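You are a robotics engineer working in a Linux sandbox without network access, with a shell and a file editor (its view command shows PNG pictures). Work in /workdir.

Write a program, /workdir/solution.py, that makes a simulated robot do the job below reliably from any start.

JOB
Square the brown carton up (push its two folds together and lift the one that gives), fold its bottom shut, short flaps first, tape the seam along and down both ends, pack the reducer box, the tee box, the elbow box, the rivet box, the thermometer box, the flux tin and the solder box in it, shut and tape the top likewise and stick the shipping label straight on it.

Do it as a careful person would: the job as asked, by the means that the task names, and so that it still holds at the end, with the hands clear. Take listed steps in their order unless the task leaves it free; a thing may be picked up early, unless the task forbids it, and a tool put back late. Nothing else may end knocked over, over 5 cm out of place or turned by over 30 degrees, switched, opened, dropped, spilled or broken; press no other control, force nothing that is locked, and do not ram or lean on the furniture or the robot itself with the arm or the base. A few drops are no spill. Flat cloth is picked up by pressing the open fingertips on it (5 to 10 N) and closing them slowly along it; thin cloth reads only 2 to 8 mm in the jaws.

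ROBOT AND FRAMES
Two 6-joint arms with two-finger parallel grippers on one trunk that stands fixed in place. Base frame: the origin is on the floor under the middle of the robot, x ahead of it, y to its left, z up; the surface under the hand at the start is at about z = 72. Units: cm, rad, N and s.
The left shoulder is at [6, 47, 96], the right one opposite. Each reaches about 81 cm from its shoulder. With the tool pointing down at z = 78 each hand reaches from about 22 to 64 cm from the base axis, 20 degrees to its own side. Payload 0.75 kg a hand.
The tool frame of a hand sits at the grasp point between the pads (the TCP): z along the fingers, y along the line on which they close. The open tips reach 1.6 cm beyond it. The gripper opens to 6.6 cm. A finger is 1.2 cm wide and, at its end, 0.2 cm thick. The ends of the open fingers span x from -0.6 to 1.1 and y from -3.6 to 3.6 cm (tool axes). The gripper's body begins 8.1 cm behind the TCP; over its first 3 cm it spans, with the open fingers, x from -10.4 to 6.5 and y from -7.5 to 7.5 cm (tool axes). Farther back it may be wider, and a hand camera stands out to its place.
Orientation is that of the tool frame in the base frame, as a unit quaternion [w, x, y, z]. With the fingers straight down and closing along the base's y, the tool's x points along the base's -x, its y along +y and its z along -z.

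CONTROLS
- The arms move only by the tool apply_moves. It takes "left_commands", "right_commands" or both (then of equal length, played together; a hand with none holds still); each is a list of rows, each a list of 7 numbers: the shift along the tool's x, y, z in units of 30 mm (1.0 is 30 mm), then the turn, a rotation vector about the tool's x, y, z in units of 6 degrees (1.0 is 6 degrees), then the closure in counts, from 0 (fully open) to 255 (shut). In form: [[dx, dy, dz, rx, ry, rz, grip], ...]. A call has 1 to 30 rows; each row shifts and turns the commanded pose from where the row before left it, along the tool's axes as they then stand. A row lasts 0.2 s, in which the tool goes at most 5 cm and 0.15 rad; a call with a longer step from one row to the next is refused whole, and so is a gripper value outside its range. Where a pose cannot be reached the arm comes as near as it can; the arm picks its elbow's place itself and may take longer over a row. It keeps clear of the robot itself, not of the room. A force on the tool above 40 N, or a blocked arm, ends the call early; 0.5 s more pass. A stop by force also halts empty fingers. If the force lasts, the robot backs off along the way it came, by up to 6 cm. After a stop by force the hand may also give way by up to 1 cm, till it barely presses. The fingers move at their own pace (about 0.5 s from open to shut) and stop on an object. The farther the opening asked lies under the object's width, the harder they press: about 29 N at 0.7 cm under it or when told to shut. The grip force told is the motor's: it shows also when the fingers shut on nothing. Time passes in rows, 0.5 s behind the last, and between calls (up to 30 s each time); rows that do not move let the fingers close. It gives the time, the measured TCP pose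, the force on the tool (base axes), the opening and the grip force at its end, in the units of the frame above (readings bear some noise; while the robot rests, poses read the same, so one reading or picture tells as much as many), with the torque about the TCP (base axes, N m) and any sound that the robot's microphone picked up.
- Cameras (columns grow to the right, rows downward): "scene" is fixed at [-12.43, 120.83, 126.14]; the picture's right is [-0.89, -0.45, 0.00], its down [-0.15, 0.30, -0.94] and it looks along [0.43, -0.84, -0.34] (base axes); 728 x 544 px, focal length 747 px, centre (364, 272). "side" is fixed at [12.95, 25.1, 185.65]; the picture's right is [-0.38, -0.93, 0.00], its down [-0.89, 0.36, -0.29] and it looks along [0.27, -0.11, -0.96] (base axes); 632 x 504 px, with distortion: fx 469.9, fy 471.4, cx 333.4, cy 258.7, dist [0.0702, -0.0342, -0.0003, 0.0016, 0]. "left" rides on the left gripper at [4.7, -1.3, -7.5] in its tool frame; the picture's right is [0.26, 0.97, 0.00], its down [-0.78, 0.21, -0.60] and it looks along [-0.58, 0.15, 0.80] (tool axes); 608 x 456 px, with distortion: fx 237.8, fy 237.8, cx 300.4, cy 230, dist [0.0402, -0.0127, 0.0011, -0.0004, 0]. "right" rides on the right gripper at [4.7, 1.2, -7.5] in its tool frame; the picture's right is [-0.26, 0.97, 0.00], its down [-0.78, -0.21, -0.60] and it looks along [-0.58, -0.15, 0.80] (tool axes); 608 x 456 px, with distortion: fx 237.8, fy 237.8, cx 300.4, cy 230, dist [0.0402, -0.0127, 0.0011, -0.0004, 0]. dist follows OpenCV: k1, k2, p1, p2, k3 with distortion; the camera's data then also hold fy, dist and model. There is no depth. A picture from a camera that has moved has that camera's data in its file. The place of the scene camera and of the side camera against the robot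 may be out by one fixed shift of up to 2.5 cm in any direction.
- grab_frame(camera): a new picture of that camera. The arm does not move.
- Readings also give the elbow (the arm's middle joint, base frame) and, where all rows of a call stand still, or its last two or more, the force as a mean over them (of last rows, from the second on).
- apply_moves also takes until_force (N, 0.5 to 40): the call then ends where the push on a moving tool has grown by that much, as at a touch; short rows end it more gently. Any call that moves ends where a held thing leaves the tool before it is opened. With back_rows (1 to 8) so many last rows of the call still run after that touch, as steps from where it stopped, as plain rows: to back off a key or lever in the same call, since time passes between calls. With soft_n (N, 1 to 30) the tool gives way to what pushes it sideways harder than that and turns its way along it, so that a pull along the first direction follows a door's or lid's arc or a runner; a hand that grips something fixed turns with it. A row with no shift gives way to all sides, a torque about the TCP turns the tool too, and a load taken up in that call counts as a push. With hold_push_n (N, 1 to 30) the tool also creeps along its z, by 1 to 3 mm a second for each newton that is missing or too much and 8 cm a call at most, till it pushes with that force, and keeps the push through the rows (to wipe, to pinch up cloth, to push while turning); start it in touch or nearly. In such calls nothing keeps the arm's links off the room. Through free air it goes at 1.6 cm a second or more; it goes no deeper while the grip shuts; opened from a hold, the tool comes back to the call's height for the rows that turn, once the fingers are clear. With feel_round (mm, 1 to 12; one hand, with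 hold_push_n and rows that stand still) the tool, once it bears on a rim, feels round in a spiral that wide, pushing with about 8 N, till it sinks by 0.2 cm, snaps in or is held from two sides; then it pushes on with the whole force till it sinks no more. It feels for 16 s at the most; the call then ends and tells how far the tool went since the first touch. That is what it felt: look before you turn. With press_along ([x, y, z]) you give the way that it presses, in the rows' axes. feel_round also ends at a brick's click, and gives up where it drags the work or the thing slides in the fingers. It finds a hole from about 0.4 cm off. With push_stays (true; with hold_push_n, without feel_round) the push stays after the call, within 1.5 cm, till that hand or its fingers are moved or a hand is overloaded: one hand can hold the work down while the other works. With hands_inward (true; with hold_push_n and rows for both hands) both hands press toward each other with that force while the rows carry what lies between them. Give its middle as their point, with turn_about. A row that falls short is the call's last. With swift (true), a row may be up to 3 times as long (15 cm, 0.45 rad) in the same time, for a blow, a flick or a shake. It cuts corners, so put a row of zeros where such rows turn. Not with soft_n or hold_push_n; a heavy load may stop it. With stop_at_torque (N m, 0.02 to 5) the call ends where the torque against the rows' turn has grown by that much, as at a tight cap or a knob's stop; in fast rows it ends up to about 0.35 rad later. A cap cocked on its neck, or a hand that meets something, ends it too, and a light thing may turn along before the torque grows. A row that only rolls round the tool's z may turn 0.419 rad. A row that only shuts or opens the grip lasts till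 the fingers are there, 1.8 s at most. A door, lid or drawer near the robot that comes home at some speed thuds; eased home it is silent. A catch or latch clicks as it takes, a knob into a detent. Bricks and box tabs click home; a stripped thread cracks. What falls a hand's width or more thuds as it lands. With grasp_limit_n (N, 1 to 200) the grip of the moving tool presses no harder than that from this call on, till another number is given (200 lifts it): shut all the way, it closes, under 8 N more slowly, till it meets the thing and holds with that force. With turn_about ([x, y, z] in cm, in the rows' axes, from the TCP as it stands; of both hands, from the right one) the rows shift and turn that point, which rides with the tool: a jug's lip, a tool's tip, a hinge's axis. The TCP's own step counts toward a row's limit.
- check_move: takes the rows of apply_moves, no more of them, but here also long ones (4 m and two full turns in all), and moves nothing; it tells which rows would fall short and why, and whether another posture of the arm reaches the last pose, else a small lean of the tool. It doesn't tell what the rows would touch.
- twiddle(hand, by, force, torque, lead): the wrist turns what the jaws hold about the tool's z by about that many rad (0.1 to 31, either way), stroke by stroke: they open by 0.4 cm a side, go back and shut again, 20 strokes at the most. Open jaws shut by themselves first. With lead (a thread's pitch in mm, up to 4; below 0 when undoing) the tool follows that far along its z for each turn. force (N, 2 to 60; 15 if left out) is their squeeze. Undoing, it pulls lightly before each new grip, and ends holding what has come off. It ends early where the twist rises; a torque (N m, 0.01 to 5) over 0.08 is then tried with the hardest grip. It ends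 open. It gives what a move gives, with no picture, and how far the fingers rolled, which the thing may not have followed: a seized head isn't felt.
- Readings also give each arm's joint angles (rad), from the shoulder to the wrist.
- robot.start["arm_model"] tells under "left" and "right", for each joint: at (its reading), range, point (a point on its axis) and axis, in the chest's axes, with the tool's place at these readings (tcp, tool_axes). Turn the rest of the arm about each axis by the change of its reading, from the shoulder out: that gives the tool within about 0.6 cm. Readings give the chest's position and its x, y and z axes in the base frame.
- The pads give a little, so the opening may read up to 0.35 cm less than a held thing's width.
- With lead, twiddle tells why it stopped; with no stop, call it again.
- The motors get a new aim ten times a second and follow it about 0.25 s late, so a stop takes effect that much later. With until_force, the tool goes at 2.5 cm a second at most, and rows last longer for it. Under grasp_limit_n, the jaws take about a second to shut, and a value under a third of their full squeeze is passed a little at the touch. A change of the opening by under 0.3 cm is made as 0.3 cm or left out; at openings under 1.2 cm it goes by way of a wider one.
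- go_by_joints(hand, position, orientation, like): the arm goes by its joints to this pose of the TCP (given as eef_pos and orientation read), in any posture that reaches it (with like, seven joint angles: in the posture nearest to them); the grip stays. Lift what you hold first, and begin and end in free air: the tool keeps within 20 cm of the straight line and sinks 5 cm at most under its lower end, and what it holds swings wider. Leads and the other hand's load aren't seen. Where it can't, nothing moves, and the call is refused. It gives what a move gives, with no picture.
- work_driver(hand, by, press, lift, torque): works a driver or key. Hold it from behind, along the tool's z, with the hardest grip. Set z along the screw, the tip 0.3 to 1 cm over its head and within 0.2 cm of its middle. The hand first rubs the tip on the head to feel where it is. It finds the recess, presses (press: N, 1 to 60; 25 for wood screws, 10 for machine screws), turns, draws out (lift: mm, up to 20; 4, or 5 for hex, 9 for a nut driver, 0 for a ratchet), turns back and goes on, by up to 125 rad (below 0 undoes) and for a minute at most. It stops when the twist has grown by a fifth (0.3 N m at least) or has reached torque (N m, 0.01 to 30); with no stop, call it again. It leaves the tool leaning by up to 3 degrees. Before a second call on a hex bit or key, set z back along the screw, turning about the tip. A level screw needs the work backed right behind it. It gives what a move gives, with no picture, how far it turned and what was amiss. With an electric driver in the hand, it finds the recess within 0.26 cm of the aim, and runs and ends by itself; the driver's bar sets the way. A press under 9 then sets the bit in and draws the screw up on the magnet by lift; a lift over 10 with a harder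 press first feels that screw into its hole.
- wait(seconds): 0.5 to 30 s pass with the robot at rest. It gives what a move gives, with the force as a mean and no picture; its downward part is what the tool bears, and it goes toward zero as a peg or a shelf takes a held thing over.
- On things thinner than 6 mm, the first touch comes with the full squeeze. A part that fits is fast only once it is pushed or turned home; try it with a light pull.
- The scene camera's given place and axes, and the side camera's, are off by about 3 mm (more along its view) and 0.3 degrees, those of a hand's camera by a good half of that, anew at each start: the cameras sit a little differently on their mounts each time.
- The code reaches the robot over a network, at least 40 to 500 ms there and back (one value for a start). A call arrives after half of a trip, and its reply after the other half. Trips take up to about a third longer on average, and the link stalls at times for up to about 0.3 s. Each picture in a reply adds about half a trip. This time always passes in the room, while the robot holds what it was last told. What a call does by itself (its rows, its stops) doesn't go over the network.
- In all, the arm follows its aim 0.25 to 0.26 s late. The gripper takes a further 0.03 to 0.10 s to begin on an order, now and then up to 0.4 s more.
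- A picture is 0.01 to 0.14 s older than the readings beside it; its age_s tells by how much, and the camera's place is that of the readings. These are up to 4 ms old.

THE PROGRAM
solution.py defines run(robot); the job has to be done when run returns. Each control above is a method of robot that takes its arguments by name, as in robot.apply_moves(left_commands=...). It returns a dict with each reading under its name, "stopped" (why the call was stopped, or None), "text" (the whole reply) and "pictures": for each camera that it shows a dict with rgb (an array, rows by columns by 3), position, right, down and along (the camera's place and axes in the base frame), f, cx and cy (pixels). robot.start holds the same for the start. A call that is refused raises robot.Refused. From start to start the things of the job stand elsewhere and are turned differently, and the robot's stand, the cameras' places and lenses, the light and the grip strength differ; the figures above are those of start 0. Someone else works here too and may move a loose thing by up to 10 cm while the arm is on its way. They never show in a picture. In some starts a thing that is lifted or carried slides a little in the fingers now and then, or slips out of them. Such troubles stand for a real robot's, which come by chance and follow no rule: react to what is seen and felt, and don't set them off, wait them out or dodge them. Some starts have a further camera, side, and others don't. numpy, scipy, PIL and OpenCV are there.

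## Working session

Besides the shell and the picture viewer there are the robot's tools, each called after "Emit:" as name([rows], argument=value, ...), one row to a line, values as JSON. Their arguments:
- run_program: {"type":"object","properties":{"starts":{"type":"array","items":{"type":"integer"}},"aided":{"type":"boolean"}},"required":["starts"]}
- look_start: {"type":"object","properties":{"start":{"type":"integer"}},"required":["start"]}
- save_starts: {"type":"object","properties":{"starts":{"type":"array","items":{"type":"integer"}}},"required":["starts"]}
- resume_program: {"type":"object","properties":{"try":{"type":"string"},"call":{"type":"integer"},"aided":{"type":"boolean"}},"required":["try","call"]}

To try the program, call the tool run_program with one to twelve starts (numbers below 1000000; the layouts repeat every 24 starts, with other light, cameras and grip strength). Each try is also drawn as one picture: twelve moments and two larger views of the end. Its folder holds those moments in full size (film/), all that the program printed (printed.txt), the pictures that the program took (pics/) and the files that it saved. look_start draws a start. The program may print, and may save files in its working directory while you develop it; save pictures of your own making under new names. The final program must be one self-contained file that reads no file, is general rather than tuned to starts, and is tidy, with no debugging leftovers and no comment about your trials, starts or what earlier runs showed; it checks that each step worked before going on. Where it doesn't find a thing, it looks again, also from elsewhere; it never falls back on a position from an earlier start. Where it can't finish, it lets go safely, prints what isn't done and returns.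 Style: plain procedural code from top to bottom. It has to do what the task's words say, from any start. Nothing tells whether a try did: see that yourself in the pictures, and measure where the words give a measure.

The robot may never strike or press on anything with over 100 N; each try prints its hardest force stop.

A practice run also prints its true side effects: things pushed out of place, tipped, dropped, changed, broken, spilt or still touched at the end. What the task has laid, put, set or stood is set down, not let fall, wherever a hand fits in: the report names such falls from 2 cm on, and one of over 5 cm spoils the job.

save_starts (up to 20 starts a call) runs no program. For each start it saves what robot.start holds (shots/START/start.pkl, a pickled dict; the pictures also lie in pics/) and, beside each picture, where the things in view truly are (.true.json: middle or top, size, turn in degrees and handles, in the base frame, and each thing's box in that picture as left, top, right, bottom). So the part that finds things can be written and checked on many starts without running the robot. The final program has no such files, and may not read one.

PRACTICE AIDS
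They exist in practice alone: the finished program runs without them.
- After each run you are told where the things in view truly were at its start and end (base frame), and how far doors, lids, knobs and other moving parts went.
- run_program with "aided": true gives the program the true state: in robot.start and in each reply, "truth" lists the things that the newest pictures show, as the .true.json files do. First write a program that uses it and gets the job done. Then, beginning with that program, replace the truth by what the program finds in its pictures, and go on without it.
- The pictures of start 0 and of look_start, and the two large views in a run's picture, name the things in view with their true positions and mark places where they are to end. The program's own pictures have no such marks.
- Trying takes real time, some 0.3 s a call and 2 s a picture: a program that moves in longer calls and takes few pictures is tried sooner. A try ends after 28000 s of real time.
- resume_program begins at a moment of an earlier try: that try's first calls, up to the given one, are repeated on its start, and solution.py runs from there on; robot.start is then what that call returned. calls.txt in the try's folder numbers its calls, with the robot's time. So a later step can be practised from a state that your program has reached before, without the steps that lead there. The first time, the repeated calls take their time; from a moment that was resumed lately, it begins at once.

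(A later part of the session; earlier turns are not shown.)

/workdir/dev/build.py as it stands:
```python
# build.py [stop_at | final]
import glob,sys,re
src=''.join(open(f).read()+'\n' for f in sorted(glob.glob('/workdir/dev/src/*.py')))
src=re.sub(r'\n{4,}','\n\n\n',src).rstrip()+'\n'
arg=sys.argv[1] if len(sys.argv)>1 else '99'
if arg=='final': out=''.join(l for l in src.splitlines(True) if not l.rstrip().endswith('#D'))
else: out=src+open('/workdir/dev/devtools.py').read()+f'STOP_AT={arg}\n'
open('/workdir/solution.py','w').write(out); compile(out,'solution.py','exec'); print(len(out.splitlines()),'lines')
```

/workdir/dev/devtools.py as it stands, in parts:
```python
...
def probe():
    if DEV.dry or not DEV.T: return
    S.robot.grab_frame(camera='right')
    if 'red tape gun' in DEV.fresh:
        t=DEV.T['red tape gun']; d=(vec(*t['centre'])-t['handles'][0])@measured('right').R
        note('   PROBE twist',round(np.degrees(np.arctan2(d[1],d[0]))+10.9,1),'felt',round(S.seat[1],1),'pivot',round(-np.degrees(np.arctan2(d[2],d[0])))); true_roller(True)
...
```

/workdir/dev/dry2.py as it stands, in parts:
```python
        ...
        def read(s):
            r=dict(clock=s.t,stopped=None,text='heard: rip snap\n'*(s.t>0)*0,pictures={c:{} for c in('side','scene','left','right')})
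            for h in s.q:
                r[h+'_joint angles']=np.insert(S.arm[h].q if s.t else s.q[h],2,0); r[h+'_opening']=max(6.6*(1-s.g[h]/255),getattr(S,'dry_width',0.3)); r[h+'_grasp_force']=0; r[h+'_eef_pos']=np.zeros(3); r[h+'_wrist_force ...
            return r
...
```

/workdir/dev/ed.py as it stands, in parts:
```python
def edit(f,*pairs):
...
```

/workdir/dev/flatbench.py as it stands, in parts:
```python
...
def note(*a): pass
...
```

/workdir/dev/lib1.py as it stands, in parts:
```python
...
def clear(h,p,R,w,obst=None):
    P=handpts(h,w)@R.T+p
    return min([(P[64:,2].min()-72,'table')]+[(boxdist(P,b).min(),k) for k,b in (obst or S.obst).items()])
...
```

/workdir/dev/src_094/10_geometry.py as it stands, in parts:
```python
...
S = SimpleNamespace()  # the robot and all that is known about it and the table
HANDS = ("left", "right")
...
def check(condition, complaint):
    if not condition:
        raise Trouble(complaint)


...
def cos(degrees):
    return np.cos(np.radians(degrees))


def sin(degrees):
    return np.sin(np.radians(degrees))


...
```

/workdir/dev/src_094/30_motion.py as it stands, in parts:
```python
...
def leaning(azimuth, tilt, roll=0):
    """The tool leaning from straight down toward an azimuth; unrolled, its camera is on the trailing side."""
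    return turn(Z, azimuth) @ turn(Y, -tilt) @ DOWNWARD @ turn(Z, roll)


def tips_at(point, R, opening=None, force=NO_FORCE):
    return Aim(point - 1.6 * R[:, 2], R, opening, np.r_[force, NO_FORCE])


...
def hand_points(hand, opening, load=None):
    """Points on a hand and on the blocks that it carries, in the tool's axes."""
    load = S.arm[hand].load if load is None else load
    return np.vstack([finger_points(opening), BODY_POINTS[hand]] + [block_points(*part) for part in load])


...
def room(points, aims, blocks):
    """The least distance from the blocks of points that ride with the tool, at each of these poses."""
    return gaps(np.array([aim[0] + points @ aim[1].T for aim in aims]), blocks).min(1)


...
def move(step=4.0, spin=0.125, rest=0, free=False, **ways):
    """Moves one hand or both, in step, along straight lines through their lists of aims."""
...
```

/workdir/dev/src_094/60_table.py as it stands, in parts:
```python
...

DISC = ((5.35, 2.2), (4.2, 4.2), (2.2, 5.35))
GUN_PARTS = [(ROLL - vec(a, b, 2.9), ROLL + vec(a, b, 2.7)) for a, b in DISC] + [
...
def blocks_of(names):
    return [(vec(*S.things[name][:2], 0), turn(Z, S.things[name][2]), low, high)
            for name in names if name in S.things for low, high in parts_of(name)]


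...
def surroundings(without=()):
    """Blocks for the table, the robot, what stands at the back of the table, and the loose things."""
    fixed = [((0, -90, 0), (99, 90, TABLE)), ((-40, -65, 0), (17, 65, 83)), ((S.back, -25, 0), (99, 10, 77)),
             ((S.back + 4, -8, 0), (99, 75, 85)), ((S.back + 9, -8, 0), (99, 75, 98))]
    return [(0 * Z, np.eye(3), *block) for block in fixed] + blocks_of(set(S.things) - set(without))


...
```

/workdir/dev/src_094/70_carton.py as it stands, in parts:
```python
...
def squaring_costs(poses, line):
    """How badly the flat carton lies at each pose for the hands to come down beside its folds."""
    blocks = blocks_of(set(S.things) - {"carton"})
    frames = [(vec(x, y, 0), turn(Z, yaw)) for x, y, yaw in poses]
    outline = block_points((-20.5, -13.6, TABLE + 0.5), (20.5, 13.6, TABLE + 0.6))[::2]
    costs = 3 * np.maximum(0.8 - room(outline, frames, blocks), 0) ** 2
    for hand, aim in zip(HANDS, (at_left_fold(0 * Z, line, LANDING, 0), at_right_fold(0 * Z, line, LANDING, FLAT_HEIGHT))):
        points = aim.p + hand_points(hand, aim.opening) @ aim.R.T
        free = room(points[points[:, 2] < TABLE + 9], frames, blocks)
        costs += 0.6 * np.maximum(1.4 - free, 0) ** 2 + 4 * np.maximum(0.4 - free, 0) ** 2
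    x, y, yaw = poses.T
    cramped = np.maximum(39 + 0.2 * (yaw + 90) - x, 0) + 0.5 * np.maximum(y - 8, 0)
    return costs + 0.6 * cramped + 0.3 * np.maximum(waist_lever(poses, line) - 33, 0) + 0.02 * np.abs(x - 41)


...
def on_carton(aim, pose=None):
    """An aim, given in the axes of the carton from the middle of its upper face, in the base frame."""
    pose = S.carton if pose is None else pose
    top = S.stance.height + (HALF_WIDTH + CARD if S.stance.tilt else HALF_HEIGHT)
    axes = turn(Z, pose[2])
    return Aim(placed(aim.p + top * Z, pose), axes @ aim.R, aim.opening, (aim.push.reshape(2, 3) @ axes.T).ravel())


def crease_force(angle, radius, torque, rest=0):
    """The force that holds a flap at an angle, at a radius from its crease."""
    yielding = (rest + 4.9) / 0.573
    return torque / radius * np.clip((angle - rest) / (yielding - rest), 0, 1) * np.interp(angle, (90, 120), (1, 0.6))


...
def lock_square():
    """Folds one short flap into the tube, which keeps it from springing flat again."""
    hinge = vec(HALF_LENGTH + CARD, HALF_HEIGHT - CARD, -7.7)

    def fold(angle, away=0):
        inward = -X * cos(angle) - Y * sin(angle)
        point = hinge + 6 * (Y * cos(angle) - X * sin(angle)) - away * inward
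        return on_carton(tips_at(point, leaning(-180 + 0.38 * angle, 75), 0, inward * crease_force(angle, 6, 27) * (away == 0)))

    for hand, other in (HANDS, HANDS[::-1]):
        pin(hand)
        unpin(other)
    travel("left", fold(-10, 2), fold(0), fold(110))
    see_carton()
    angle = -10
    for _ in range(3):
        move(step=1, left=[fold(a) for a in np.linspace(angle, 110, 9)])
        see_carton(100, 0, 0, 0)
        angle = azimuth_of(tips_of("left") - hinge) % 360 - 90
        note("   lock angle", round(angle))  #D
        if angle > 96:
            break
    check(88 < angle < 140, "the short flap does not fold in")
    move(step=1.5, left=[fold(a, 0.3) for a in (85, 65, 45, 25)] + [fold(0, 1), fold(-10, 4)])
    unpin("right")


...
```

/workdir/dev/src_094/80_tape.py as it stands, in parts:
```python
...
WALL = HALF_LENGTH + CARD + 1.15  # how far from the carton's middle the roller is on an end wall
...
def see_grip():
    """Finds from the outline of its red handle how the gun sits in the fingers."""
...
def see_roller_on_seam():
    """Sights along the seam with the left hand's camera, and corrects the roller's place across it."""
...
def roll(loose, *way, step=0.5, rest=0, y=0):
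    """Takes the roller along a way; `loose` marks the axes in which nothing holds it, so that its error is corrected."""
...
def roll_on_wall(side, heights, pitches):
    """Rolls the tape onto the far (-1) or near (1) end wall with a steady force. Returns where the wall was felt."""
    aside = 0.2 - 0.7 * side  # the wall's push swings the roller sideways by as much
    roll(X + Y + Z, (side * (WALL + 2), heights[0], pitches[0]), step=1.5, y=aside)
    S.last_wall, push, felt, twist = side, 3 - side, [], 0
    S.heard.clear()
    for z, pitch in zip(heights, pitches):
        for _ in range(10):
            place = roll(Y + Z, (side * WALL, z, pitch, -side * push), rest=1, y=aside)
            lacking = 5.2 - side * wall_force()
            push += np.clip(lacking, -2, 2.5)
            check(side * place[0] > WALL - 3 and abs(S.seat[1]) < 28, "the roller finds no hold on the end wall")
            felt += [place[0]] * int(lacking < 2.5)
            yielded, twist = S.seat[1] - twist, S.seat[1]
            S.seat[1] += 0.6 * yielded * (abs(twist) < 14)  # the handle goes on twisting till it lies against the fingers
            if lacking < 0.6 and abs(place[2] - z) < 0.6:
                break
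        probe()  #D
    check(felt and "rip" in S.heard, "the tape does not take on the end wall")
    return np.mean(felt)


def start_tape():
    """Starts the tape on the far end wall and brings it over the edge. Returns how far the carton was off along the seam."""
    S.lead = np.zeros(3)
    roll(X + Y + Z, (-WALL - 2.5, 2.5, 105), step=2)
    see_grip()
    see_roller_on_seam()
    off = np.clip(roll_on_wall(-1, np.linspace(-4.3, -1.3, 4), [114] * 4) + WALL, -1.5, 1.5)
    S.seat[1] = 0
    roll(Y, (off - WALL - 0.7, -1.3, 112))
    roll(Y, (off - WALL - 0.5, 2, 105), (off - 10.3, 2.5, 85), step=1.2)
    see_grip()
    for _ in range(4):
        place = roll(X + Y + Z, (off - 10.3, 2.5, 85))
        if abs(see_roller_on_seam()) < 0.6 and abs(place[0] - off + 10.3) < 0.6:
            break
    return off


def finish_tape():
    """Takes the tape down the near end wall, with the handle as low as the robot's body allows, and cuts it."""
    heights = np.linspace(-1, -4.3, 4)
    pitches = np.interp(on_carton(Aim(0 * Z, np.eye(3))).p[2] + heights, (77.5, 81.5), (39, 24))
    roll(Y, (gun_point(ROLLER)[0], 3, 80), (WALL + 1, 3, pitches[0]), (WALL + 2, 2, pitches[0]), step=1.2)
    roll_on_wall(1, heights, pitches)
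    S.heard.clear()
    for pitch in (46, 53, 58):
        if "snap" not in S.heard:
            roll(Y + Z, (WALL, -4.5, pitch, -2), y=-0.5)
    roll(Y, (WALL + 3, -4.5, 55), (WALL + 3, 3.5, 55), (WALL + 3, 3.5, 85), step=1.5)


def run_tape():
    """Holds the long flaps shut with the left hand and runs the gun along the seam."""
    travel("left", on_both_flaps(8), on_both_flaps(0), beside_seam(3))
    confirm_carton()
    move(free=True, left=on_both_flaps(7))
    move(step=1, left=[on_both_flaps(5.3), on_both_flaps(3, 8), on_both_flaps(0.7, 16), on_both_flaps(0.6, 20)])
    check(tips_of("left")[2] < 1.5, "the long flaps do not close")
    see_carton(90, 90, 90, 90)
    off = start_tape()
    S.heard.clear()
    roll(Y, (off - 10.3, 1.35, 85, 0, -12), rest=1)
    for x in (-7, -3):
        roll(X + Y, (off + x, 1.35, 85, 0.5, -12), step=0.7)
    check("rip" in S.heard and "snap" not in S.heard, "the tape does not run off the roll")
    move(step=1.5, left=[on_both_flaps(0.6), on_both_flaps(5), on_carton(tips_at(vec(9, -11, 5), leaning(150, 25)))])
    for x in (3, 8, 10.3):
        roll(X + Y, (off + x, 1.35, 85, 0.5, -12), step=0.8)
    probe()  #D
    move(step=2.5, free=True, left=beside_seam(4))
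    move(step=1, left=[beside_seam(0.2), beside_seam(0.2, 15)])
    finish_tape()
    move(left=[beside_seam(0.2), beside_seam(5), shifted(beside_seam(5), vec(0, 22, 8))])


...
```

```bash
cd /workdir && for f in runs/0{78,79,81,84,87,92,94}_*/log.txt; do echo -n "$(dirname $f | cut -c6-) "; grep -h "roller \[.* 1.4 85\|roller \[.* 1.35 85" $f | awk '{printf "%s>%s,%s tw%s w%s | ", substr($2,2), substr($7,2), $9, $(NF-2), $NF; if (NR%6==0) printf "\n            "}'; echo; done | cut -c1-230
```

```text
078_start11 -10.2>,0.3 tw-0.0 w0.2 | -6.9>,0.2 tw-0.0 w-0.4 | -2.9>,-0 tw-0.0 w-0.4 | 3.1>,0 tw-0.0 w-0.2 | 8.1>,0.1 tw-0.0 w-0.3 | 10.4>,-0 tw-0.0 w-0.3 | 
            
078_start16 -10.2>,-0.2 tw-0.0 w0.3 | -6.9>,0 tw-0.0 w-1.4 | -2.9>,0 tw-0.0 w-0.9 | 3.1>,-0.2 tw-0.0 w-0.9 | 8.1>,-0.4 tw-0.0 w-0.7 | 10.4>,0 tw-0.0 w-0.8 | 
            
078_start20 -10.4>,0.1 tw-0.0 w-0.3 | -7.1>,0.1 tw-0.0 w-1.1 | -3.1>,0.1 tw-0.0 w-0.6 | 2.9>,0 tw-0.0 w-0.5 | 7.9>,-0.3 tw-0.0 w-0.1 | 10.2>,-0.1 tw-0.0 w-0.7 | 
            -10.4>,0.4 tw-0.0 w-0.2 | -7.1>,0.2 tw-0.0 w-0.9 | -3.1>,0 tw-0.0 w-0.6 | 2.9>,0 tw-0.0 w-0.1 | 7.9>,-0.1 tw-0.0 w-0.3 | 10.2>,-0.1 tw-0.0 w-0.2 | 
            
078_start7 -9.6>,-0 tw-0.0 w0.9 | -6.3>,0.4 tw-0.0 w-1.0 | -2.3>,-0.1 tw-0.0 w-1.2 | 3.7>,-0.1 tw-0.0 w-0.1 | 8.7>,0.2 tw-0.0 w-0.6 | 11>,-0.3 tw-0.0 w-0.2 | 
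            
079_start27 -9.4>,0.3 tw-0.0 w0.8 | -6.1>,0.2 tw-0.0 w-0.9 | -2.1>,-0.2 tw-0.0 w-0.8 | 3.9>,0.1 tw-0.0 w-0.3 | 8.9>,-0.1 tw-0.0 w-0.2 | 11.2>,-0.1 tw-0.0 w0.1 | 
            -10>,-0 tw-0.0 w0.6 | -6.7>,0.2 tw-0.0 w-0.7 | -2.7>,-0.1 tw-0.0 w-1.0 | -9.8>,0.2 tw-0.0 w0.6 | -6.5>,0.3 tw-0.0 w-0.8 | -2.5>,0 tw-0.0 w-0.7 | 
            3.5>,-0.1 tw-0.0 w-0.3 | 8.5>,0.1 tw-0.0 w-0.3 | 10.8>,-0 tw-0.0 w-0.2 | 
079_start31 -9.9>,-0.4 tw-0.0 w0.9 | -6.6>,0 tw-0.0 w-0.9 | -2.6>,0.2 tw-0.0 w-1.1 | 3.4>,-0.3 tw-0.0 w-0.4 | 8.4>,-0.3 tw-0.0 w-0.0 | 10.7>,-0.1 tw-0.0 w-0.0 | 
            
079_start35 -10.2>,0.1 tw-0.0 w0.3 | -6.9>,0 tw-0.0 w-0.1 | -2.9>,-0 tw-0.0 w-0.4 | 3.1>,-0 tw-0.0 w-0.3 | 8.1>,0.1 tw-0.0 w-0.3 | 10.4>,0.1 tw-0.0 w-0.3 | 
            
079_start40 -10.6>,0.1 tw-0.0 w-0.2 | -7.3>,0 tw-0.0 w-0.7 | -3.3>,0 tw-0.0 w-0.9 | 2.7>,-0.1 tw-0.0 w-0.2 | 7.7>,-0.3 tw-0.0 w-0.4 | 10>,-0.1 tw-0.0 w-0.5 | 
            -11.1>,0.4 tw-0.0 w-0.1 | -7.8>,-0.1 tw-0.0 w-0.7 | -3.8>,0.1 tw-0.0 w-1.0 | 2.2>,-0 tw-0.0 w-0.5 | 7.2>,-0.1 tw-0.0 w-0.4 | 9.5>,-0.1 tw-0.0 w-0.5 | 
            
081_start24 -9.7>,0.4 tw-0.0 w0.6 | -6.4>,0 tw-0.0 w-0.8 | -2.4>,0 tw-0.0 w-0.7 | 3.6>,0.2 tw-0.0 w-0.3 | 8.6>,-0.2 tw-0.0 w-0.2 | 10.9>,-0.2 tw-0.0 w0.5 | 
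            -9.4>,0.4 tw-0.0 w0.4 | -6.1>,0.1 tw-0.0 w-0.8 | -2.1>,-0.1 tw-0.0 w-0.5 | 3.9>,0.2 tw-0.0 w-0.2 | 8.9>,-0.1 tw-0.0 w-0.1 | 11.2>,-0.1 tw-0.0 w-0.1 | 
            
081_start25 -11>,0.2 tw-0.0 w0.4 | -7.7>,0.4 tw-0.0 w-0.6 | -3.7>,-0 tw-0.0 w-0.4 | 2.3>,0.1 tw-0.0 w-0.2 | 7.3>,-0.3 tw-0.0 w-0.2 | 9.6>,-0.1 tw-0.0 w-0.3 | 
            
081_start28 
081_start30 -10.1>,-0.3 tw-0.0 w1.2 | -6.8>,0.2 tw-0.0 w-1.3 | -2.8>,-0.1 tw-0.0 w-1.0 | 3.2>,-0 tw-0.0 w-0.3 | 8.2>,-0.3 tw-0.0 w0.2 | 10.5>,-0.1 tw-0.0 w0.2 | 
            -10>,-0.2 tw-0.0 w0.5 | -6.7>,0.3 tw-0.0 w-0.9 | -2.7>,-0 tw-0.0 w-1.0 | 3.3>,0.1 tw-0.0 w-0.4 | 8.3>,-0.3 tw-0.0 w0.0 | 10.6>,-0.2 tw-0.0 w0.1 | 
            
084_start25 -10.7>,0 tw-0.0 w0.1 | -7.4>,0.3 tw-0.0 w-0.4 | -3.4>,0.1 tw-0.0 w-0.6 | 2.6>,0.1 tw-0.0 w0.1 | 7.6>,-0.1 tw-0.0 w-0.2 | 9.9>,-0.1 tw-0.0 w-0.4 | 
            -11>,0.3 tw-0.0 w0.2 | -7.7>,0.1 tw-0.0 w-0.4 | -3.7>,0.1 tw-0.0 w-0.2 | 2.3>,0.1 tw-0.0 w0.0 | 7.3>,-0.2 tw-0.0 w-0.1 | 9.6>,0 tw-0.0 w-0.1 | 
            
084_start28 -10.1>,-0.1 tw-0.0 w1.2 | -6.8>,0.2 tw-0.0 w-0.9 | -2.8>,0.1 tw-0.0 w-0.8 | 3.2>,-0.1 tw-0.0 w-0.1 | 8.2>,-0.2 tw-0.0 w-0.2 | 10.5>,0.1 tw-0.0 w1.5 | 
            -10.2>,0.1 tw-0.0 w0.2 | -6.9>,0.3 tw-0.0 w-0.6 | -2.9>,-0 tw-0.0 w-0.7 | 3.1>,-0.1 tw-0.0 w-0.3 | 8.1>,-0.1 tw-0.0 w-0.2 | 10.4>,-0.1 tw-0.0 w-0.0 | 
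            
084_start33 -9.8>,0.3 tw-0.0 w0.1 | -6.5>,0.2 tw-0.0 w-0.7 | -2.5>,0 tw-0.0 w-0.4 | 3.5>,-0 tw-0.0 w-0.1 | 8.5>,-0.1 tw-0.0 w-0.3 | 10.8>,-0.2 tw-0.0 w-0.1 | 
            -10.1>,0.4 tw-0.0 w0.1 | -6.8>,0.1 tw-0.0 w-0.7 | -2.8>,-0.2 tw-0.0 w-0.5 | 3.2>,0.2 tw-0.0 w-0.2 | 8.2>,-0.2 tw-0.0 w-0.1 | 10.5>,-0.2 tw-0.0 w-0.0 | 
            
084_start34 -9.7>,0.1 tw-0.0 w0.6 | -6.4>,0.1 tw-0.0 w-1.1 | -2.4>,0 tw-0.0 w-1.3 | 3.6>,0.1 tw-0.0 w-1.0 | 8.6>,-0.4 tw-0.0 w-0.8 | 10.9>,-0.1 tw-0.0 w-0.2 | 
            -9.9>,0.2 tw-0.0 w1.0 | -6.6>,0 tw-0.0 w-0.9 | -2.6>,-0 tw-0.0 w-0.7 | 3.4>,0 tw-0.0 w-0.3 | 8.4>,-0.3 tw-0.0 w-0.5 | 10.7>,0 tw-0.0 w-0.5 | 
            
087_start36 -10.2>,0.1 tw-0.0 w-0.1 | -6.9>,0.1 tw-0.0 w-0.8 | -2.9>,0.1 tw-0.0 w-0.9 | 3.1>,0.1 tw-0.0 w-0.2 | 8.1>,-0.4 tw-0.0 w-0.2 | 10.4>,-0.1 tw-0.0 w-0.1 | 
            -10.3>,0.5 tw-0.0 w0.7 | -7>,0.2 tw-0.0 w-0.6 | -3>,0 tw-0.0 w-0.5 | 3>,0 tw-0.0 w-0.2 | 8>,-0.2 tw-0.0 w-0.2 | 10.3>,-0.1 tw-0.0 w-0.4 | 
            
087_start37 -10.3>,0.1 tw-0.0 w0.1 | -7>,0.2 tw-0.0 w-0.8 | -3>,-0 tw-0.0 w-0.8 | 3>,-0.1 tw-0.0 w-0.2 | 8>,-0.2 tw-0.0 w-0.7 | 10.3>,-0 tw-0.0 w-0.2 | 
            -10.5>,0 tw-0.0 w-0.0 | -7.2>,0.1 tw-0.0 w-0.8 | -3.2>,0.1 tw-0.0 w-0.8 | 2.8>,-0.1 tw-0.0 w-0.2 | 7.8>,-0.2 tw-0.0 w-0.4 | 10.1>,-0.1 tw-0.0 w-0.2 | 
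            
087_start38 -10.2>,0.2 tw-0.0 w0.4 | -6.9>,0.1 tw-0.0 w-0.8 | -2.9>,-0.2 tw-0.0 w-0.3 | 3.1>,0.2 tw-0.0 w-0.8 | 8.1>,-0.2 tw-0.0 w-0.7 | 10.4>,-0.2 tw-0.0 w-0.6 | 
            
087_start41 -10.6>,-0 tw-0.0 w0.4 | -7.3>,0.1 tw-0.0 w-1.0 | -3.3>,0 tw-0.0 w-1.0 | 2.7>,0.1 tw-0.0 w-0.3 | 7.7>,-0.3 tw-0.0 w-0.3 | 10>,-0.1 tw-0.0 w-0.4 | 
            -10.5>,-0.1 tw-0.0 w-0.1 | -7.2>,0.4 tw-0.0 w-1.0 | -3.2>,-0.2 tw-0.0 w-1.1 | 2.8>,-0.1 tw-0.0 w-0.2 | 7.8>,-0.4 tw-0.0 w-0.2 | 10.1>,-0 tw-0.0 w-0.4 | 
            -10.6>,0 tw-0.0 w0.7 | -7.3>,0.2 tw-0.0 w-0.5 | -3.3>,-0.2 tw-0.0 w-0.5 | 2.7>,-0 tw-0.0 w-0.3 | 7.7>,-0.2 tw-0.0 w0.1 | 10>,0 tw-0.0 w-0.4 | 
            
092_start42 -9.9>,0.3 tw-0.0 w0.7 | -6.6>,0.1 tw-0.0 w-0.8 | -2.6>,-0.1 tw-0.0 w-0.9 | 3.4>,0.1 tw-0.0 w-0.3 | 8.4>,-0.3 tw-0.0 w-0.3 | 10.7>,-0.1 tw-0.0 w-0.2 | 
            -10.2>,0.4 tw-0.0 w0.4 | -6.9>,-0 tw-0.0 w-0.5 | -2.9>,-0.1 tw-0.0 w-0.5 | 3.1>,0.1 tw-0.0 w-0.3 | 8.1>,-0.1 tw-0.0 w-0.1 | 10.4>,0.1 tw-0.0 w-0.1 | 
            
092_start43 -10.2>,0.3 tw-0.0 w0.4 | -6.9>,0.2 tw-0.0 w0.3 | -2.9>,0.1 tw-0.0 w-0.4 | 3.1>,0.2 tw-0.0 w-0.3 | 8.1>,-0.4 tw-0.0 w-0.4 | 10.4>,-0.1 tw-0.0 w-0.1 | 
            -10.4>,0.2 tw-0.0 w0.7 | -7.1>,0 tw-0.0 w-0.6 | -3.1>,-0.1 tw-0.0 w-0.8 | 2.9>,0.2 tw-0.0 w-0.2 | 7.9>,-0.1 tw-0.0 w0.2 | 10.2>,0 tw-0.0 w-0.1 | 
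            
092_start45 -10.2>,0.1 tw-0.0 w0.5 | -6.9>,0.2 tw-0.0 w-0.6 | -2.9>,-0.1 tw-0.0 w-0.9 | 3.1>,-0 tw-0.0 w-0.3 | 8.1>,-0.3 tw-0.0 w-0.2 | 10.4>,0 tw-0.0 w-0.2 | 
            -10.1>,0 tw-0.0 w0.6 | -6.8>,0.1 tw-0.0 w-0.8 | -2.8>,-0.1 tw-0.0 w-0.8 | 3.2>,0.2 tw-0.0 w-0.2 | 8.2>,-0.3 tw-0.0 w-0.0 | 10.5>,-0.1 tw-0.0 w-0.4 | 
            
092_start46 -10.1>,0.1 tw-0.0 w1.0 | -6.8>,0.2 tw-0.0 w-0.4 | -2.8>,-0.2 tw-0.0 w-1.2 | 3.2>,0 tw-0.0 w-0.6 | 8.2>,-0.2 tw-0.0 w-0.5 | 10.5>,-0.1 tw-0.0 w-0.5 | 
            -10.3>,-0 tw-0.0 w0.5 | -7>,0.3 tw-0.0 w-0.9 | -3>,-0.1 tw-0.0 w-1.1 | 3>,-0.1 tw-0.0 w-0.4 | 8>,-0.2 tw-0.0 w-0.8 | 10.3>,-0.1 tw-0.0 w-0.3 | 
            
094_start24 
094_start27 
094_start36 
094_start42 -10.1>,0.3 tw-0.0 w0.8 | -6.8>,0.3 tw-0.0 w-0.8 | -2.8>,-0 tw-0.0 w-1.0 | 3.2>,-0.1 tw-0.0 w-0.5 | 8.2>,0 tw-0.0 w-0.5 | 10.5>,-0.1 tw-0.0 w-0.3 | 
            -9.8>,0.2 tw-0.0 w1.1 | -6.5>,0.1 tw-0.0 w-0.8 | -2.5>,-0.1 tw-0.0 w-0.7 | 3.5>,0.2 tw-0.0 w-0.3 | 8.5>,-0.2 tw-0.0 w-0.1 | 10.8>,-0.1 tw-0.0 w-0.1 | 
            
```

```bash
cd /workdir && sed -n 260,521p dev/src/70_carton.py
```

```text
        R = frame(sin(to_wall) * inward + cos(to_wall) * pointing, np.cross(inward, pointing))
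        point = vec(0, *grips[hand]) - (HALF_LENGTH + CARD + out) * inward
        return corner_at(middle + axes @ point, axes @ R, 3.8, force * axes @ inward)

    def standing(up=0):
        return vec(*S.carton[:2], S.stance.height + up), turn(Z, S.carton[2])

    def path():
        half = (S.carton + goal) / 2
        steps = [standing(1.5)]
        for angle in range(0, 91, 15):
            height = TABLE + 2 - (corners @ turn(X, angle).T)[:, 2].min()
            steps.append((vec(*(half + (goal - half) * angle / 90)[:2], height), turn(Z, goal[2]) @ turn(X, angle)))
        return steps + [(vec(*goal[:2], stance.height - 0.1), steps[-1][1])]

    def whole_way(hand, slant=None):
        return [hold(hand, *standing(7), 3.5, slant=slant)] + [hold(hand, *step, slant=slant) for step in path()]

    def merit(hand, slant):
        aims = whole_way(hand, slant)
        free = room(hand_points(hand, 3.8), aims + [shifted(aims[0], -7 * Z)], surroundings()).min()
        return min(ease(hand, aims), 0.3) + 0.1 * min(free, 1.5) - 0.003 * norm(vec(*slant) - (53, 45))

    for hand in HANDS:
        slants[hand] = max(itertools.product((50, 54, 60), (45, 35, 55, 25)), key=partial(merit, hand))
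        note("   slant", hand, slants[hand], round(merit(hand, slants[hand]), 2))  #D
        travel(hand, *whole_way(hand))
    confirm_carton()
    move(free=True, **{hand: hold(hand, *standing(), 2) for hand in HANDS})
    move(step=0.7, **{hand: [hold(hand, *standing(), 0.5), hold(hand, *standing(), 0, 12)] for hand in HANDS})
    move(step=1.7, spin=0.1, **{hand: [hold(hand, *step, 0, 12) for step in path()] for hand in HANDS})
    middle, axes = path()[-1]
    move(step=1, **{hand: hold(hand, middle, axes, 2.5) for hand in HANDS})
    move(**{hand: hold(hand, middle + 9 * Z, axes, 5) for hand in HANDS})
    S.carton = goal


def stand_up():
    """Stands the lying tube on its top flaps."""
    stances = {"plain": (LYING, S.flaps), "open": (BOTTOM_UP, ((40, 68), 0, 0, 0))}
    if S.failures:
        see_stance(stances)
    if S.stance == LYING:
        carry_round(BOTTOM_UP, free_spot(*FOR_FOLDING), {"left": (2, -1), "right": (2, 1)})
        see_stance(stances)
    check(S.stance == BOTTOM_UP, "the carton does not stand up")


def turn_over():
    """Tips the carton onto its side, and on onto its taped bottom."""
    stances = {"taped": (BOTTOM_UP, [90] * 4), "plain": (HALF_TURNED, [0] * 4), "open": (UPRIGHT, [0] * 4)}
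    if S.failures:
        see_stance(stances)
    if S.stance == BOTTOM_UP:
        if S.carton[2] > 105:
            push_round(90)
        carry_round(HALF_TURNED, free_spot(43, 2, 90), dict.fromkeys(HANDS, (4.5, -1)))
        see_stance(stances)
    if S.stance == HALF_TURNED:
        carry_round(UPRIGHT, free_spot(*FOR_PACKING), dict.fromkeys(HANDS, (2.5, 0)))
        see_stance(stances)
    check(S.stance == UPRIGHT, "the carton does not tip over")


# ---------------------------------------------------------------- folding the flaps

def roles():
    """The hand that holds the carton and the one that folds its far flap.

    The tube stays a little out of square, so that flap clears the short ones better at one end. Turned over, the ends swap.
    """
    return HANDS if S.stance == BOTTOM_UP else HANDS[::-1]


def from_side(hand, tilt, roll=0, swing=0):
    """The axes of a hand that leans along the seam from its own end of the carton."""
    return leaning(90 - MIRROR[hand] * (90 + swing), tilt, MIRROR[hand] * roll)


def on_flap(out, angle, radius, away):
    """A point off the outer face of the flap on the side `out`, and that face's normal."""
    normal = out * cos(angle) + Z * sin(angle)
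    hinge = out * vec(HALF_LENGTH, HALF_WIDTH, 0)
    return hinge + radius * (Z * cos(angle) - out * sin(angle)) + (CARD + away) * normal, normal


def at_short_flap(hand, angle, away=0, rest=0):
    """Shut fingertips on the short flap at that hand's end."""
    radius = np.interp(angle, (-10, 0, 40, 60, 120), (7, 6.5, 7, 6.6, 5.2))
    point, normal = on_flap(-MIRROR[hand] * X, angle, radius, away + 0.15)
    tilt = np.interp(angle, (0, 60, 130), (32, 22, 10))
    R = from_side(hand, tilt, 90 * (hand == roles()[0]))
    return on_carton(tips_at(point - CARD * Z, R, 0, -normal * crease_force(angle, radius, 27, rest) * (away == 0)))


def astride_edge(hand, point, outward, height, away, force):
    """An open hand with one fingertip outside a wall, and the other on the flap that folds from it."""
    R = leaning(azimuth_of(outward) + 180, 15, 90 * MIRROR[hand])
    middle = point + (away - OPEN / 2 * cos(15)) * outward + (height - OPEN / 2 * sin(15)) * Z
    return on_carton(tips_at(middle, R, OPEN, -force * Z))


def astride_end(height, away=0, force=0):
    hand = roles()[0]
    return astride_edge(hand, vec(-MIRROR[hand] * (HALF_LENGTH + CARD), 1.5, 0), -MIRROR[hand] * X, height, away, force)


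def astride_far_side(height, away=0, force=0):
    return astride_edge("left", vec(1, -HALF_WIDTH - CARD, 0), -Y, height, away, force)


def pinching_far_flap(angle, radius, opening, inward=0, force=0, along=7):
    """The folding hand's fingers on both faces of the far flap."""
    hand, fold = roles()[1], turn(-X, angle)
    point = vec(-MIRROR[hand] * along, -HALF_WIDTH, 0) + fold @ vec(0, inward - CARD / 2, radius)
    return on_carton(tips_at(point, fold @ from_side(hand, np.interp(radius, (4.5, 10), (15, 30))), opening, -force * Z))


def over_far_flap(angle, up=0, force=6):
    """The holding fingers' flank on the far flap's edge, which it pushes straight down, so that the carton does not slide."""
    hand, edge, face = roles()[0], on_flap(-Y, angle, FLAP, 0)[0], on_flap(-Y, angle, FLAP - 2.2, 0)[0]
    R = from_side(hand, 58, swing=20)
    tip = vec(-7.5 * MIRROR[hand], edge[1] - 2.2, max(edge[2] - 0.5, face[2]) + up)
    return on_carton(tips_at(tip - 0.6 * R[:, 0], R, 0, -force * Z * (up == 0)))


def pinching_near_flap(hand, height, opening, outward=0, force=0, pose=None):
    point = vec(-7 * MIRROR[hand], HALF_WIDTH + CARD / 2 + outward, height)
    return on_carton(tips_at(point, from_side(hand, 20), opening, -force * Z), pose)


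def pressing_near_flap(angle, away=0, force=0):
    point, normal = on_flap(Y, angle, 6.7, away)
    R = leaning(-90, np.interp(angle, (0, 90), (35, 25)))
    return on_carton(corner_at(point, R, 0, -normal * (force + crease_force(angle, 6.7, 38)) * (away == 0)))


def leeway():
    """How far outside a wall a fingertip comes down to hold it."""
    return 1.3 + 0.4 * S.failures


def fold_short_flaps():
    """Folds both short flaps; the holding hand stays on its flap."""
    holder, folder = roles()
    first, second = partial(at_short_flap, holder), partial(at_short_flap, folder)
    fresh = S.flaps[HANDS.index(holder)] < 30
    travel(folder, backed(second(-10, 1), 4), second(112), pinching_far_flap(0, 10, 4), pinching_far_flap(50, 0, 4))
    travel(holder, *[backed(first(-10, 1), 4), first(112)][:2 * fresh], astride_end(8, leeway()), astride_end(0),
           over_far_flap(48, 3), over_far_flap(90))
    confirm_carton()
    angles = [0, 20, 40, 60, 80] + ([100, 118] if S.flaps[2] < 10 else [92])
    move(step=2, free=True, **{folder: second(-10, 1), holder: first(-10, 1) if fresh else astride_end(5, leeway())})
    if fresh:
        move(step=1, **{holder: [first(a) for a in angles], folder: [second(a) for a in angles[:4]]})
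        move(step=2, **{holder: [first(85, rest=62), first(58, 0.5), first(58, 3), astride_end(8, leeway()), astride_end(5, leeway())]})
    move(step=1, **{holder: [astride_end(2, leeway(), 2), astride_end(-0.3, leeway(), 5), astride_end(-0.3, 0, 5)]})
    check(tips_of(holder)[2] < -0.2, f"the {holder} short flap does not go down")
    move(step=1, **{folder: [second(min(a, 108)) for a in angles[4 * fresh:]]})
    S.flaps[:2] = 90, 90
    between = on_carton(tips_at(vec(-7 * MIRROR[folder], -3, 10.5), from_side(folder, 30), 5))
    move(step=2.5, **{folder: [second(85, rest=57), second(54, 0.5), second(54, 4), between, pinching_far_flap(0, 10.5, 5)]})
    see_carton(*[90 if hand == holder else (10, 90) for hand in HANDS], *S.flaps[2:])
    check(min(S.flaps[:2]) > 35, f"the {folder} short flap does not stay in")


def hold_near_flap(hand, goal=None):
    """Pinches the near long flap, by which the hand then holds the carton or takes it to a goal."""
    pinching, splay = partial(pinching_near_flap, hand), -8 * sin(S.flaps[3])
    travel(hand, pinching(11, 5, 0.7 * splay), pinching(3, 5), pinching(3, 5, pose=goal))
    confirm_carton(7)
    move(free=True, **{hand: [pinching(10, 5, 0.7 * splay), pinching(3, 5, 0.5 * splay)]})
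    move(rest=3, **{hand: pinching(3, 0)})
    check(0.1 < opening_of(hand) < 0.9, "the fingers have missed the near flap")


def let_go(hand):
    move(rest=2, **{hand: Aim(*aimed(hand)[:2], 4)})
    move(**{hand: backed(aimed(hand), 8)})


def fold_far_flap():
    """Pinches the far long flap at its crease and starts it over the short ones; the other hand presses it home."""
    holder, folder = roles()
    splay = 0.4 + 5.6 * sin(S.flaps[2])
    move(step=2.5, free=True, **{folder: [pinching_far_flap(0, 10.5, 5, splay), pinching_far_flap(0, 7, 5, splay),
                                          pinching_far_flap(0, 4, 4, 0.4)]})
    settle(folder)
    move(step=1, **{folder: pinching_far_flap(0, -0.2, 2.6, 0.4, 4)})
    move(rest=3, **{folder: pinching_far_flap(0, -0.2, 0, force=4)})
    check(0.1 < opening_of(folder) < 0.6 and tips_of(folder)[2] < 0.9, "the fingers have missed the far flap")
    move(step=0.5, spin=0.08, **{folder: [pinching_far_flap(angle, -0.2, 0, force=3) for angle in (20, 40, 51)]})
    check(opening_of(folder) < 1.2, "the far flap jams on the short ones")
    S.flaps[:3] = 90, 90, 48
    move(step=2.5, **{holder: [astride_end(2, 0.8), astride_end(11, 0.8)]})
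    move(free=True, **{holder: over_far_flap(50, 4)})
    move(step=0.7, **{holder: [over_far_flap(50, 0.5), over_far_flap(54)]})
    move(rest=2, **{folder: pinching_far_flap(50, 0.3, 1.4)})
    out = [pinching_far_flap(51, radius, opening, along=along)
           for radius, opening, along in ((1.7, 1.6, 7.4), (3, 2.6, 7.8), (4.8, 4, 8.3), (5, 4, 17))]
    move(step=1.5, **{folder: out + [shifted(out[-1], 8 * Z - 2 * MIRROR[folder] * heading(S.carton[2]))]})
    S.flaps[2] = 54
    hold_near_flap(folder)
    move(step=0.8, **{holder: [over_far_flap(65), over_far_flap(78, force=8), over_far_flap(92, force=13)]})
    check(tips_of(holder)[2] < 2, "the far flap does not go down")
    move(step=1.5, **{holder: [over_far_flap(70, 0.3), over_far_flap(48, 0.5), over_far_flap(48, 4)]})
    let_go(folder)
    move(**{hand: shifted(aimed(hand), vec(0, -12 * MIRROR[hand], 4)) for hand in HANDS})


def slide_carton(goal):
    """Takes the carton by its near flap, with the right hand, to a pose on the table."""
    hold_near_flap("right", goal)
    way = [pinching_near_flap("right", 3.2, 0, pose=pose) for pose in np.linspace(S.carton, goal, 6)[1:]]
    move(step=1.5, spin=0.09, right=way + [pinching_near_flap("right", 3, 0, force=3, pose=goal)])
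    S.carton = goal


def bring_carton_back(allowed):
    """Slides the open carton to its place if it stands too far from there."""
    spot = free_spot(*(FOR_FOLDING if S.stance == BOTTOM_UP else FOR_PACKING))
    if norm((S.carton - spot) * vec(1, 1, 0.3)) > allowed:
        slide_carton(spot)
        let_go("right")
        park("right")
        see_carton()


def fold_first_flaps():
    """Folds the short flaps and, over them, the far long flap."""
    if S.failures:
        see_carton((0, 88), (0, 88), (-12, 60), S.flaps[3])
    if S.flaps[2] < 35:
        bring_carton_back(7)
        fold_short_flaps()
        fold_far_flap()
        see_carton(85, 85, (2, 62), S.flaps[3])
        check(S.flaps[2] > 35, "the far flap does not stay over the short ones")


def fold_near_flap():
    """Turns the carton for the gun, and folds the near long flap while the left hand holds the far one."""
    if S.failures:
        see_carton(85, 85, (30, 62), (-12, 60))
    rest = S.flaps[3]
    if rest > 35:
        return
    slide_carton(free_spot(*FOR_TAPING))
    travel("left", astride_far_side(9, leeway()), astride_far_side(0))
    see_carton(85, 85, (30, 62), rest / 2)
    move(step=1.2, left=[astride_far_side(8, leeway()), astride_far_side(5, leeway(), 2),
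                         astride_far_side(0.2, leeway(), 9), astride_far_side(0.1, 0, 8)])
    check(tips_of("left")[2] < 0.6, "the far flap does not go down")
    S.flaps[2] = 88
    let_go("right")
    travel("right", backed(pressing_near_flap(rest - 8, 1), 4), pressing_near_flap(90))
    move(free=True, right=pressing_near_flap(rest - 8, 1))
    move(step=1, right=[pressing_near_flap(angle) for angle in np.linspace(rest + 2, 75, 5)] + [pressing_near_flap(92, force=3)])
    move(step=2, right=[pressing_near_flap(60, 0.3), pressing_near_flap(40, 2), backed(pressing_near_flap(30, 4), 12)],
         left=[astride_far_side(3, 0.8), astride_far_side(8, 0.8), shifted(astride_far_side(8, 0.8), vec(-5, 12, 3))])
    see_carton(85, 85, (30, 62), (2, 62))
    check(S.flaps[3] > 35, "the near flap does not stay in")
```

```bash
cd /workdir/dev && sed -n 47,56p devtools.py | cut -c1-420; cat dry2.py | cut -c1-260; cat ed.py; grep -h "roller \[.* 1.4 85 0.5\|roller \[.* 1.35 85 0.5" ../runs/0{78,79,81,84,87,92,94}_*/log.txt | tr -d '[]' | awk '{l=$2-$7; if(l>m)m=l; if(z==""||$9<z)z=$9; if($9>Z)Z=$9} END{print "max lag",m,"min z",z,"max z",Z}'; grep -h "roller \[.* 1.4 85 0 -12" ../runs/0{78,79,81,84,87,92,94}_*/log.txt | tr -d '[]' | awk '{printf "%s ", $9}'
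```

```text
        if Q[:,2].min()<0.3: note(f'   STRETCH {callers()} {h} {Q[:,2].min():.2f}')
        W=np.array([a.p-HAND_LENGTH*a.R[:,2] for a in P[h]]); w=gap_to_block(W,(-40,-65,0),(17,65,83))
        if w.min()<6: note(f'   BODY {callers()} {h}',W[w.argmin()],round(w.min(),1))
        G={k:room(pts,P[h],blocks_of([k])).min() for k in S.things if k!='carton'}; G['fixed']=room(pts,P[h],surroundings(S.things)[1:]).min()
        G['hand']=min(room(pts,[a],hand_blocks(o,b))[0] for a,b in zip(P[h],P[o]))
        for k,g in G.items():
            if g<0.3 and not(k=='fixed' and S.arm[h].load and g>-4.5) and not(k=='label feeder' and g>-0.2 and 'label' in callers()) and not(k=='tape board' and 'gun' in callers()) and not(k=='tape gun' and callers().startswith('take_gun')) and not(k in ITEMS and g<-1.2 and callers().startswith('pack')): note(f'   CLEAR {callers()} {h} {k} {g:.1f}')
def true_carton():
    T,F=DEV.T,DEV.fresh
    if 'brown carton' not in T: return None
# dry2.py layouts... : runs solution.py (dev build) on a perfect kinematic robot; prints warnings
import sys,os,pickle,numpy as np,time,collections
D=f'/tmp/dry{os.getpid()}'; os.makedirs(D,exist_ok=True); os.chdir(D)
L=pickle.load(open('/workdir/dev/layouts.pkl','rb')); GUNS=pickle.load(open('/workdir/dev/guns.pkl','rb'))
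def one(n):
    open('log.txt','w').close(); G={}; exec(compile(open(os.environ.get('SOL','/workdir/solution.py')).read(),'solution.py','exec'),G); g=type('g',(),{})(); vars(g).update(G); S=g.S; g.DEV.dry=True
    r0=pickle.load(open(f'/workdir/shots/{n}/start.pkl','rb')); T=L[n]
    class Fake:
        class Refused(Exception): pass
        def __init__(s): s.q={h:g.joints_in(r0,h) for h in g.HANDS}; s.g={h:0 for h in g.HANDS}; s.t=0; s.start=s.read()
        def read(s):
            r=dict(clock=s.t,stopped=None,text='heard: rip snap\n'*(s.t>0)*0,pictures={c:{} for c in('side','scene','left','right')})
            for h in s.q:
                r[h+'_joint angles']=np.insert(S.arm[h].q if s.t else s.q[h],2,0); r[h+'_opening']=max(6.6*(1-s.g[h]/255),getattr(S,'dry_width',0.3)); r[h+'_grasp_force']=0; r[h+'_eef_pos']=np.zeros(3); r[h+'_wrist_force']=[0,0,0]
            return r
        def apply_moves(s,**k):
            for h in s.q:
                if k.get(h+'_commands'): s.g[h]=k[h+'_commands'][-1][6]; m=len(k[h+'_commands'])
            s.t+=0.2*m+0.7; return s.read()
        def go_by_joints(s,hand,position,orientation,like):
            S.arm[hand].q=np.delete(like,2); s.t+=4; g.note('   HOP',g.callers(),hand); return s.read()
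        def grab_frame(s,camera): s.t+=2; return {}
    def survey():
        P=lambda k,d=0:g.vec(*T[k]['centre'][:2],T[k]['yaw']+d)
        S.things={k:P(k) for k in g.ITEMS}; c=P('brown carton'); S.things['carton']=g.vec(*g.placed((8.5,0,0),c)[:2],c[2])
        a,b=S.things['reducer box'],S.things['solder box']; yaw=g.azimuth_of(a-b)-90; S.things['order board']=g.vec(*g.placed((5.2,0,0),g.vec(*((a+b)/2)[:2],yaw))[:2],yaw)
        gun=g.vec(*GUNS[n][0][:2],GUNS[n][1]); S.things['tape gun']=gun; S.things['label feeder']=g.vec(*g.placed((7.2,-15.8,0),gun)[:2],gun[2]); S.things['tape board']=g.vec(*g.placed((0.23,-8.8,0),gun)[:2],gun[2]-90)
        for h in g.HANDS: g.travel(h,g.lookout(h,*g.LOOKOUTS[-1]))
    G['STEPS'][0]=(G['STEPS'][0][0],survey)
    drag=G['drag_flat_carton']
    def d(goal): drag(goal); S.things['carton']=goal.copy()
    def see_carton(*f,**k): S.robot.grab_frame(camera='side'); S.flaps=[float(np.mean(a)) for a in f or S.flaps]
    def fit_carton(v,st,p,f,r=3): return p.copy(),[float(np.mean(a)) for a in f],0.5+0.1*(st!=S.stance)
    G.update(fit_carton=fit_carton,drag_flat_carton=d,see_flat_carton=lambda:None,see_carton=see_carton,report=lambda r:None,peek=lambda *c:None)
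    if os.path.exists('/workdir/dev/drystubs.py'): exec(open('/workdir/dev/drystubs.py').read(),dict(G=G,g=g,S=S,T=T,np=np))
    g.DEV.T=collections.defaultdict(lambda:collections.defaultdict(float))
    f=Fake(); t0=time.time(); G['run'](f); out=[]
    for l in open('log.txt'):
        if any(k in l for k in os.environ.get('K','CLEAR LIMIT MARGIN ROUTE SINGULAR STRETCH TROUBLE HOP BODY').split()): out.append(l.strip()[:150])
    print(f'== {n} time {f.t:.0f} cpu {time.time()-t0:.0f}',*out,sep='\n  ',flush=True)
for n in map(int,sys.argv[1:]): one(n)
def edit(f,*pairs):
    f=f if '/' in f else '/workdir/dev/src/'+[n for n in __import__('os').listdir('/workdir/dev/src') if n.startswith(f)][0]
    s=open(f).read()
    for a,b in zip(pairs[::2],pairs[1::2]):
        if isinstance(a,tuple):
            i=s.index(a[0]); j=s.index(a[1],i+1) if a[1] else len(s); s=s[:i]+b+s[j:]
        else:
            assert s.count(a)==1,(s.count(a),a)
            s=s.replace(a,b,1)
    open(f,'w').write(s)
max lag 1.4 min z 0.8 max z 2.5
1.1 1.9 1.7 1.5 1.9 1.4 2 1 2.1 1.5 1.7 1.5 1.1 1.2 1.3 2.4 1.9 1.4 1.5 1.6 1.6 1.2 1.2 1.7 1.6 1.4 1.3 1.8 1.8 1.4 2.1 2 1.6 1.6 1.4 1.1 1.4 1.5 1.9 1.7 1.7 1.4 1.6 
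```

```bash
cd /workdir/dev && cat > /tmp/e.py <<'E'
exec(open('ed.py').read())
edit('70', ('    def fold(angle, away=0):', '    for hand, other in (HANDS, HANDS[::-1]):'), '''    def swung(swing, angle, away=0):
        inward = -X * cos(angle) - Y * sin(angle)
        point = hinge + 6 * (Y * cos(angle) - X * sin(angle)) - away * inward
        R = leaning(np.interp(angle, (-10, 35, 110), (-184 - 0.4 * swing, -167 - swing, -138)), 75, -0.4 * swing)
        return on_carton(tips_at(point, R, 0, inward * crease_force(angle, 6, 27) * (away == 0)))

    def merit(swing):
        """The hand swings away from the robot's body as far as it has to, and as the things let it."""
        aims, points = [swung(swing, -10, 2)] + [swung(swing, angle) for angle in range(0, 111, 10)], hand_points("left", 0)
        body, things = (room(points, aims, blocks).min() for blocks in ([(0 * Z, np.eye(3), *BODY)], blocks_of(S.things)))
        return min(body, 2.8) + 1.5 * min(things, 0.8) - 0.02 * swing

    fold = partial(swung, max((0, 5, 10, 15, 20), key=merit))
    note("   lock swing", fold.args, S.carton, [round(merit(s), 1) for s in (0, 5, 10, 15, 20)])  #D
''',
"cramped = np.maximum(39 + 0.2 * (yaw + 90) - x, 0)", "cramped = np.maximum(39 + 0.4 * S.failures + 0.2 * (yaw + 90) - x, 0)")
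edit('60', "((-40, -65, 0), (17, 65, 83))", "BODY", "DISC = (", "BODY = (-40, -65, 0), (17, 65, 83)  # the robot's own\nDISC = (")
edit('80', ('def start_tape():', 'def finish_tape():'), '''def roll_on_top(x):
    place = roll(X + Y, (x, 1.35, 85, 0.5, -12), step=0.75)
    check(place[0] > x - 2.5 and abs(S.seat[1]) < 8, "the roller has caught on the carton")


def start_tape():
    """Starts the tape on the far end wall and sets the roller down on the seam. Returns how far the carton was off along it."""
    S.lead = np.zeros(3)
    roll(X + Y + Z, (-WALL - 2.5, 2.5, 105), step=2)
    see_grip()
    see_roller_on_seam()
    off = np.clip(roll_on_wall(-1, np.linspace(-4.3, -1.3, 4), [114] * 4) + WALL, -1.5, 1.5)
    landing = max(off, -0.1) - 10.2  # well inside the edge, whether the wall is where it was seen or where it was felt
    S.seat[1] = 0
    roll(Y, (off - WALL - 0.7, -1.3, 112))
    roll(Y, (off - WALL - 0.5, 2, 105), (landing, 2.5, 85), step=1.2)
    see_grip()
    for _ in range(4):
        place = roll(X + Y + Z, (landing, 2.5, 85))
        if abs(see_roller_on_seam()) < 0.6 and abs(place[0] - landing) < 0.6:
            break
    S.heard.clear()
    roll(Y, (landing, 1.35, 85, 0, -12), rest=1)
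    return off


''', ('''    S.heard.clear()
    roll(Y, (off - 10.3, 1.35''', '    check("rip" in S.heard and "snap"'), '''    roll_on_top(-6.7)
    roll_on_top(-2.7)
''', ('    for x in (3, 8, 10.3):', '    probe()  #D\n    move(step=2.5, free'), '''    for x in (3, 8, min(off, 0.5) + 10.3):
        roll_on_top(x)
''')
E
python3 /tmp/e.py && cd /workdir && python3 dev/build.py && cd dev && (OMP_NUM_THREADS=1 K="TROUBLE LIMIT == swing BODY CLEAR" timeout 200 python3 dry2.py 2 23 > /tmp/d1.txt 2>&1 & OMP_NUM_THREADS=1 K="TROUBLE LIMIT == swing BODY CLEAR" timeout 200 python3 dry2.py 8 14 > /tmp/d2.txt 2>&1; wait; cat /tmp/d1.txt /tmp/d2.txt)
```

```text
2521 lines
The label lies 0 degrees off the carton's edges.
The carton is packed, taped and labelled.
== 2 time 908 cpu 10
  CLEAR square_up:1408 left elbow box 0.3
  CLEAR square_up:1408 right tape board 0.3
  CLEAR square_up:1415 right tape board 0.3
  CLEAR lift:1398 left reducer box 0.3
  lock swing (0,) [40.1 10.3 86 ] [4.0, 3.8, 3.6, 3.5, 3.4]
  swing 0 0.28
  swing 0 0.28
The label lies 0 degrees off the carton's edges.
The carton is packed, taped and labelled.
== 23 time 903 cpu 11
  lock swing (15,) [38.9 11.6 94 ] [2.1, 2.7, 3.3, 3.3, 3.3]
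  BODY lock_square:1498 left [20.8 32.6 87.6] 5.9
  swing 0 0.29
  CLEAR carry_round:1578 right tape gun 0.1
  CLEAR carry_round:1579 right tape gun -0.8
  swing 0 0.29
The label lies 0 degrees off the carton's edges.
The carton is packed, taped and labelled.
== 8 time 884 cpu 10
  lock swing (0,) [45.4 -4.2 90 ] [4.0, 3.9, 3.8, 3.7, 3.6]
  swing -50 0.33
  swing -50 0.33
The label lies 0 degrees off the carton's edges.
The carton is packed, taped and labelled.
== 14 time 896 cpu 10
  lock swing (0,) [40 -0.4 90 ] [4.0, 3.9, 3.8, 3.7, 3.6]
  swing -50 0.32
  CLEAR hover_over:2190 left fixed -0.3
  CLEAR pack:2223 left fixed -2.1
  CLEAR pack:2224 left fixed -2.3
  CLEAR pack:2225 left fixed -0.1
  swing -50 0.32
```

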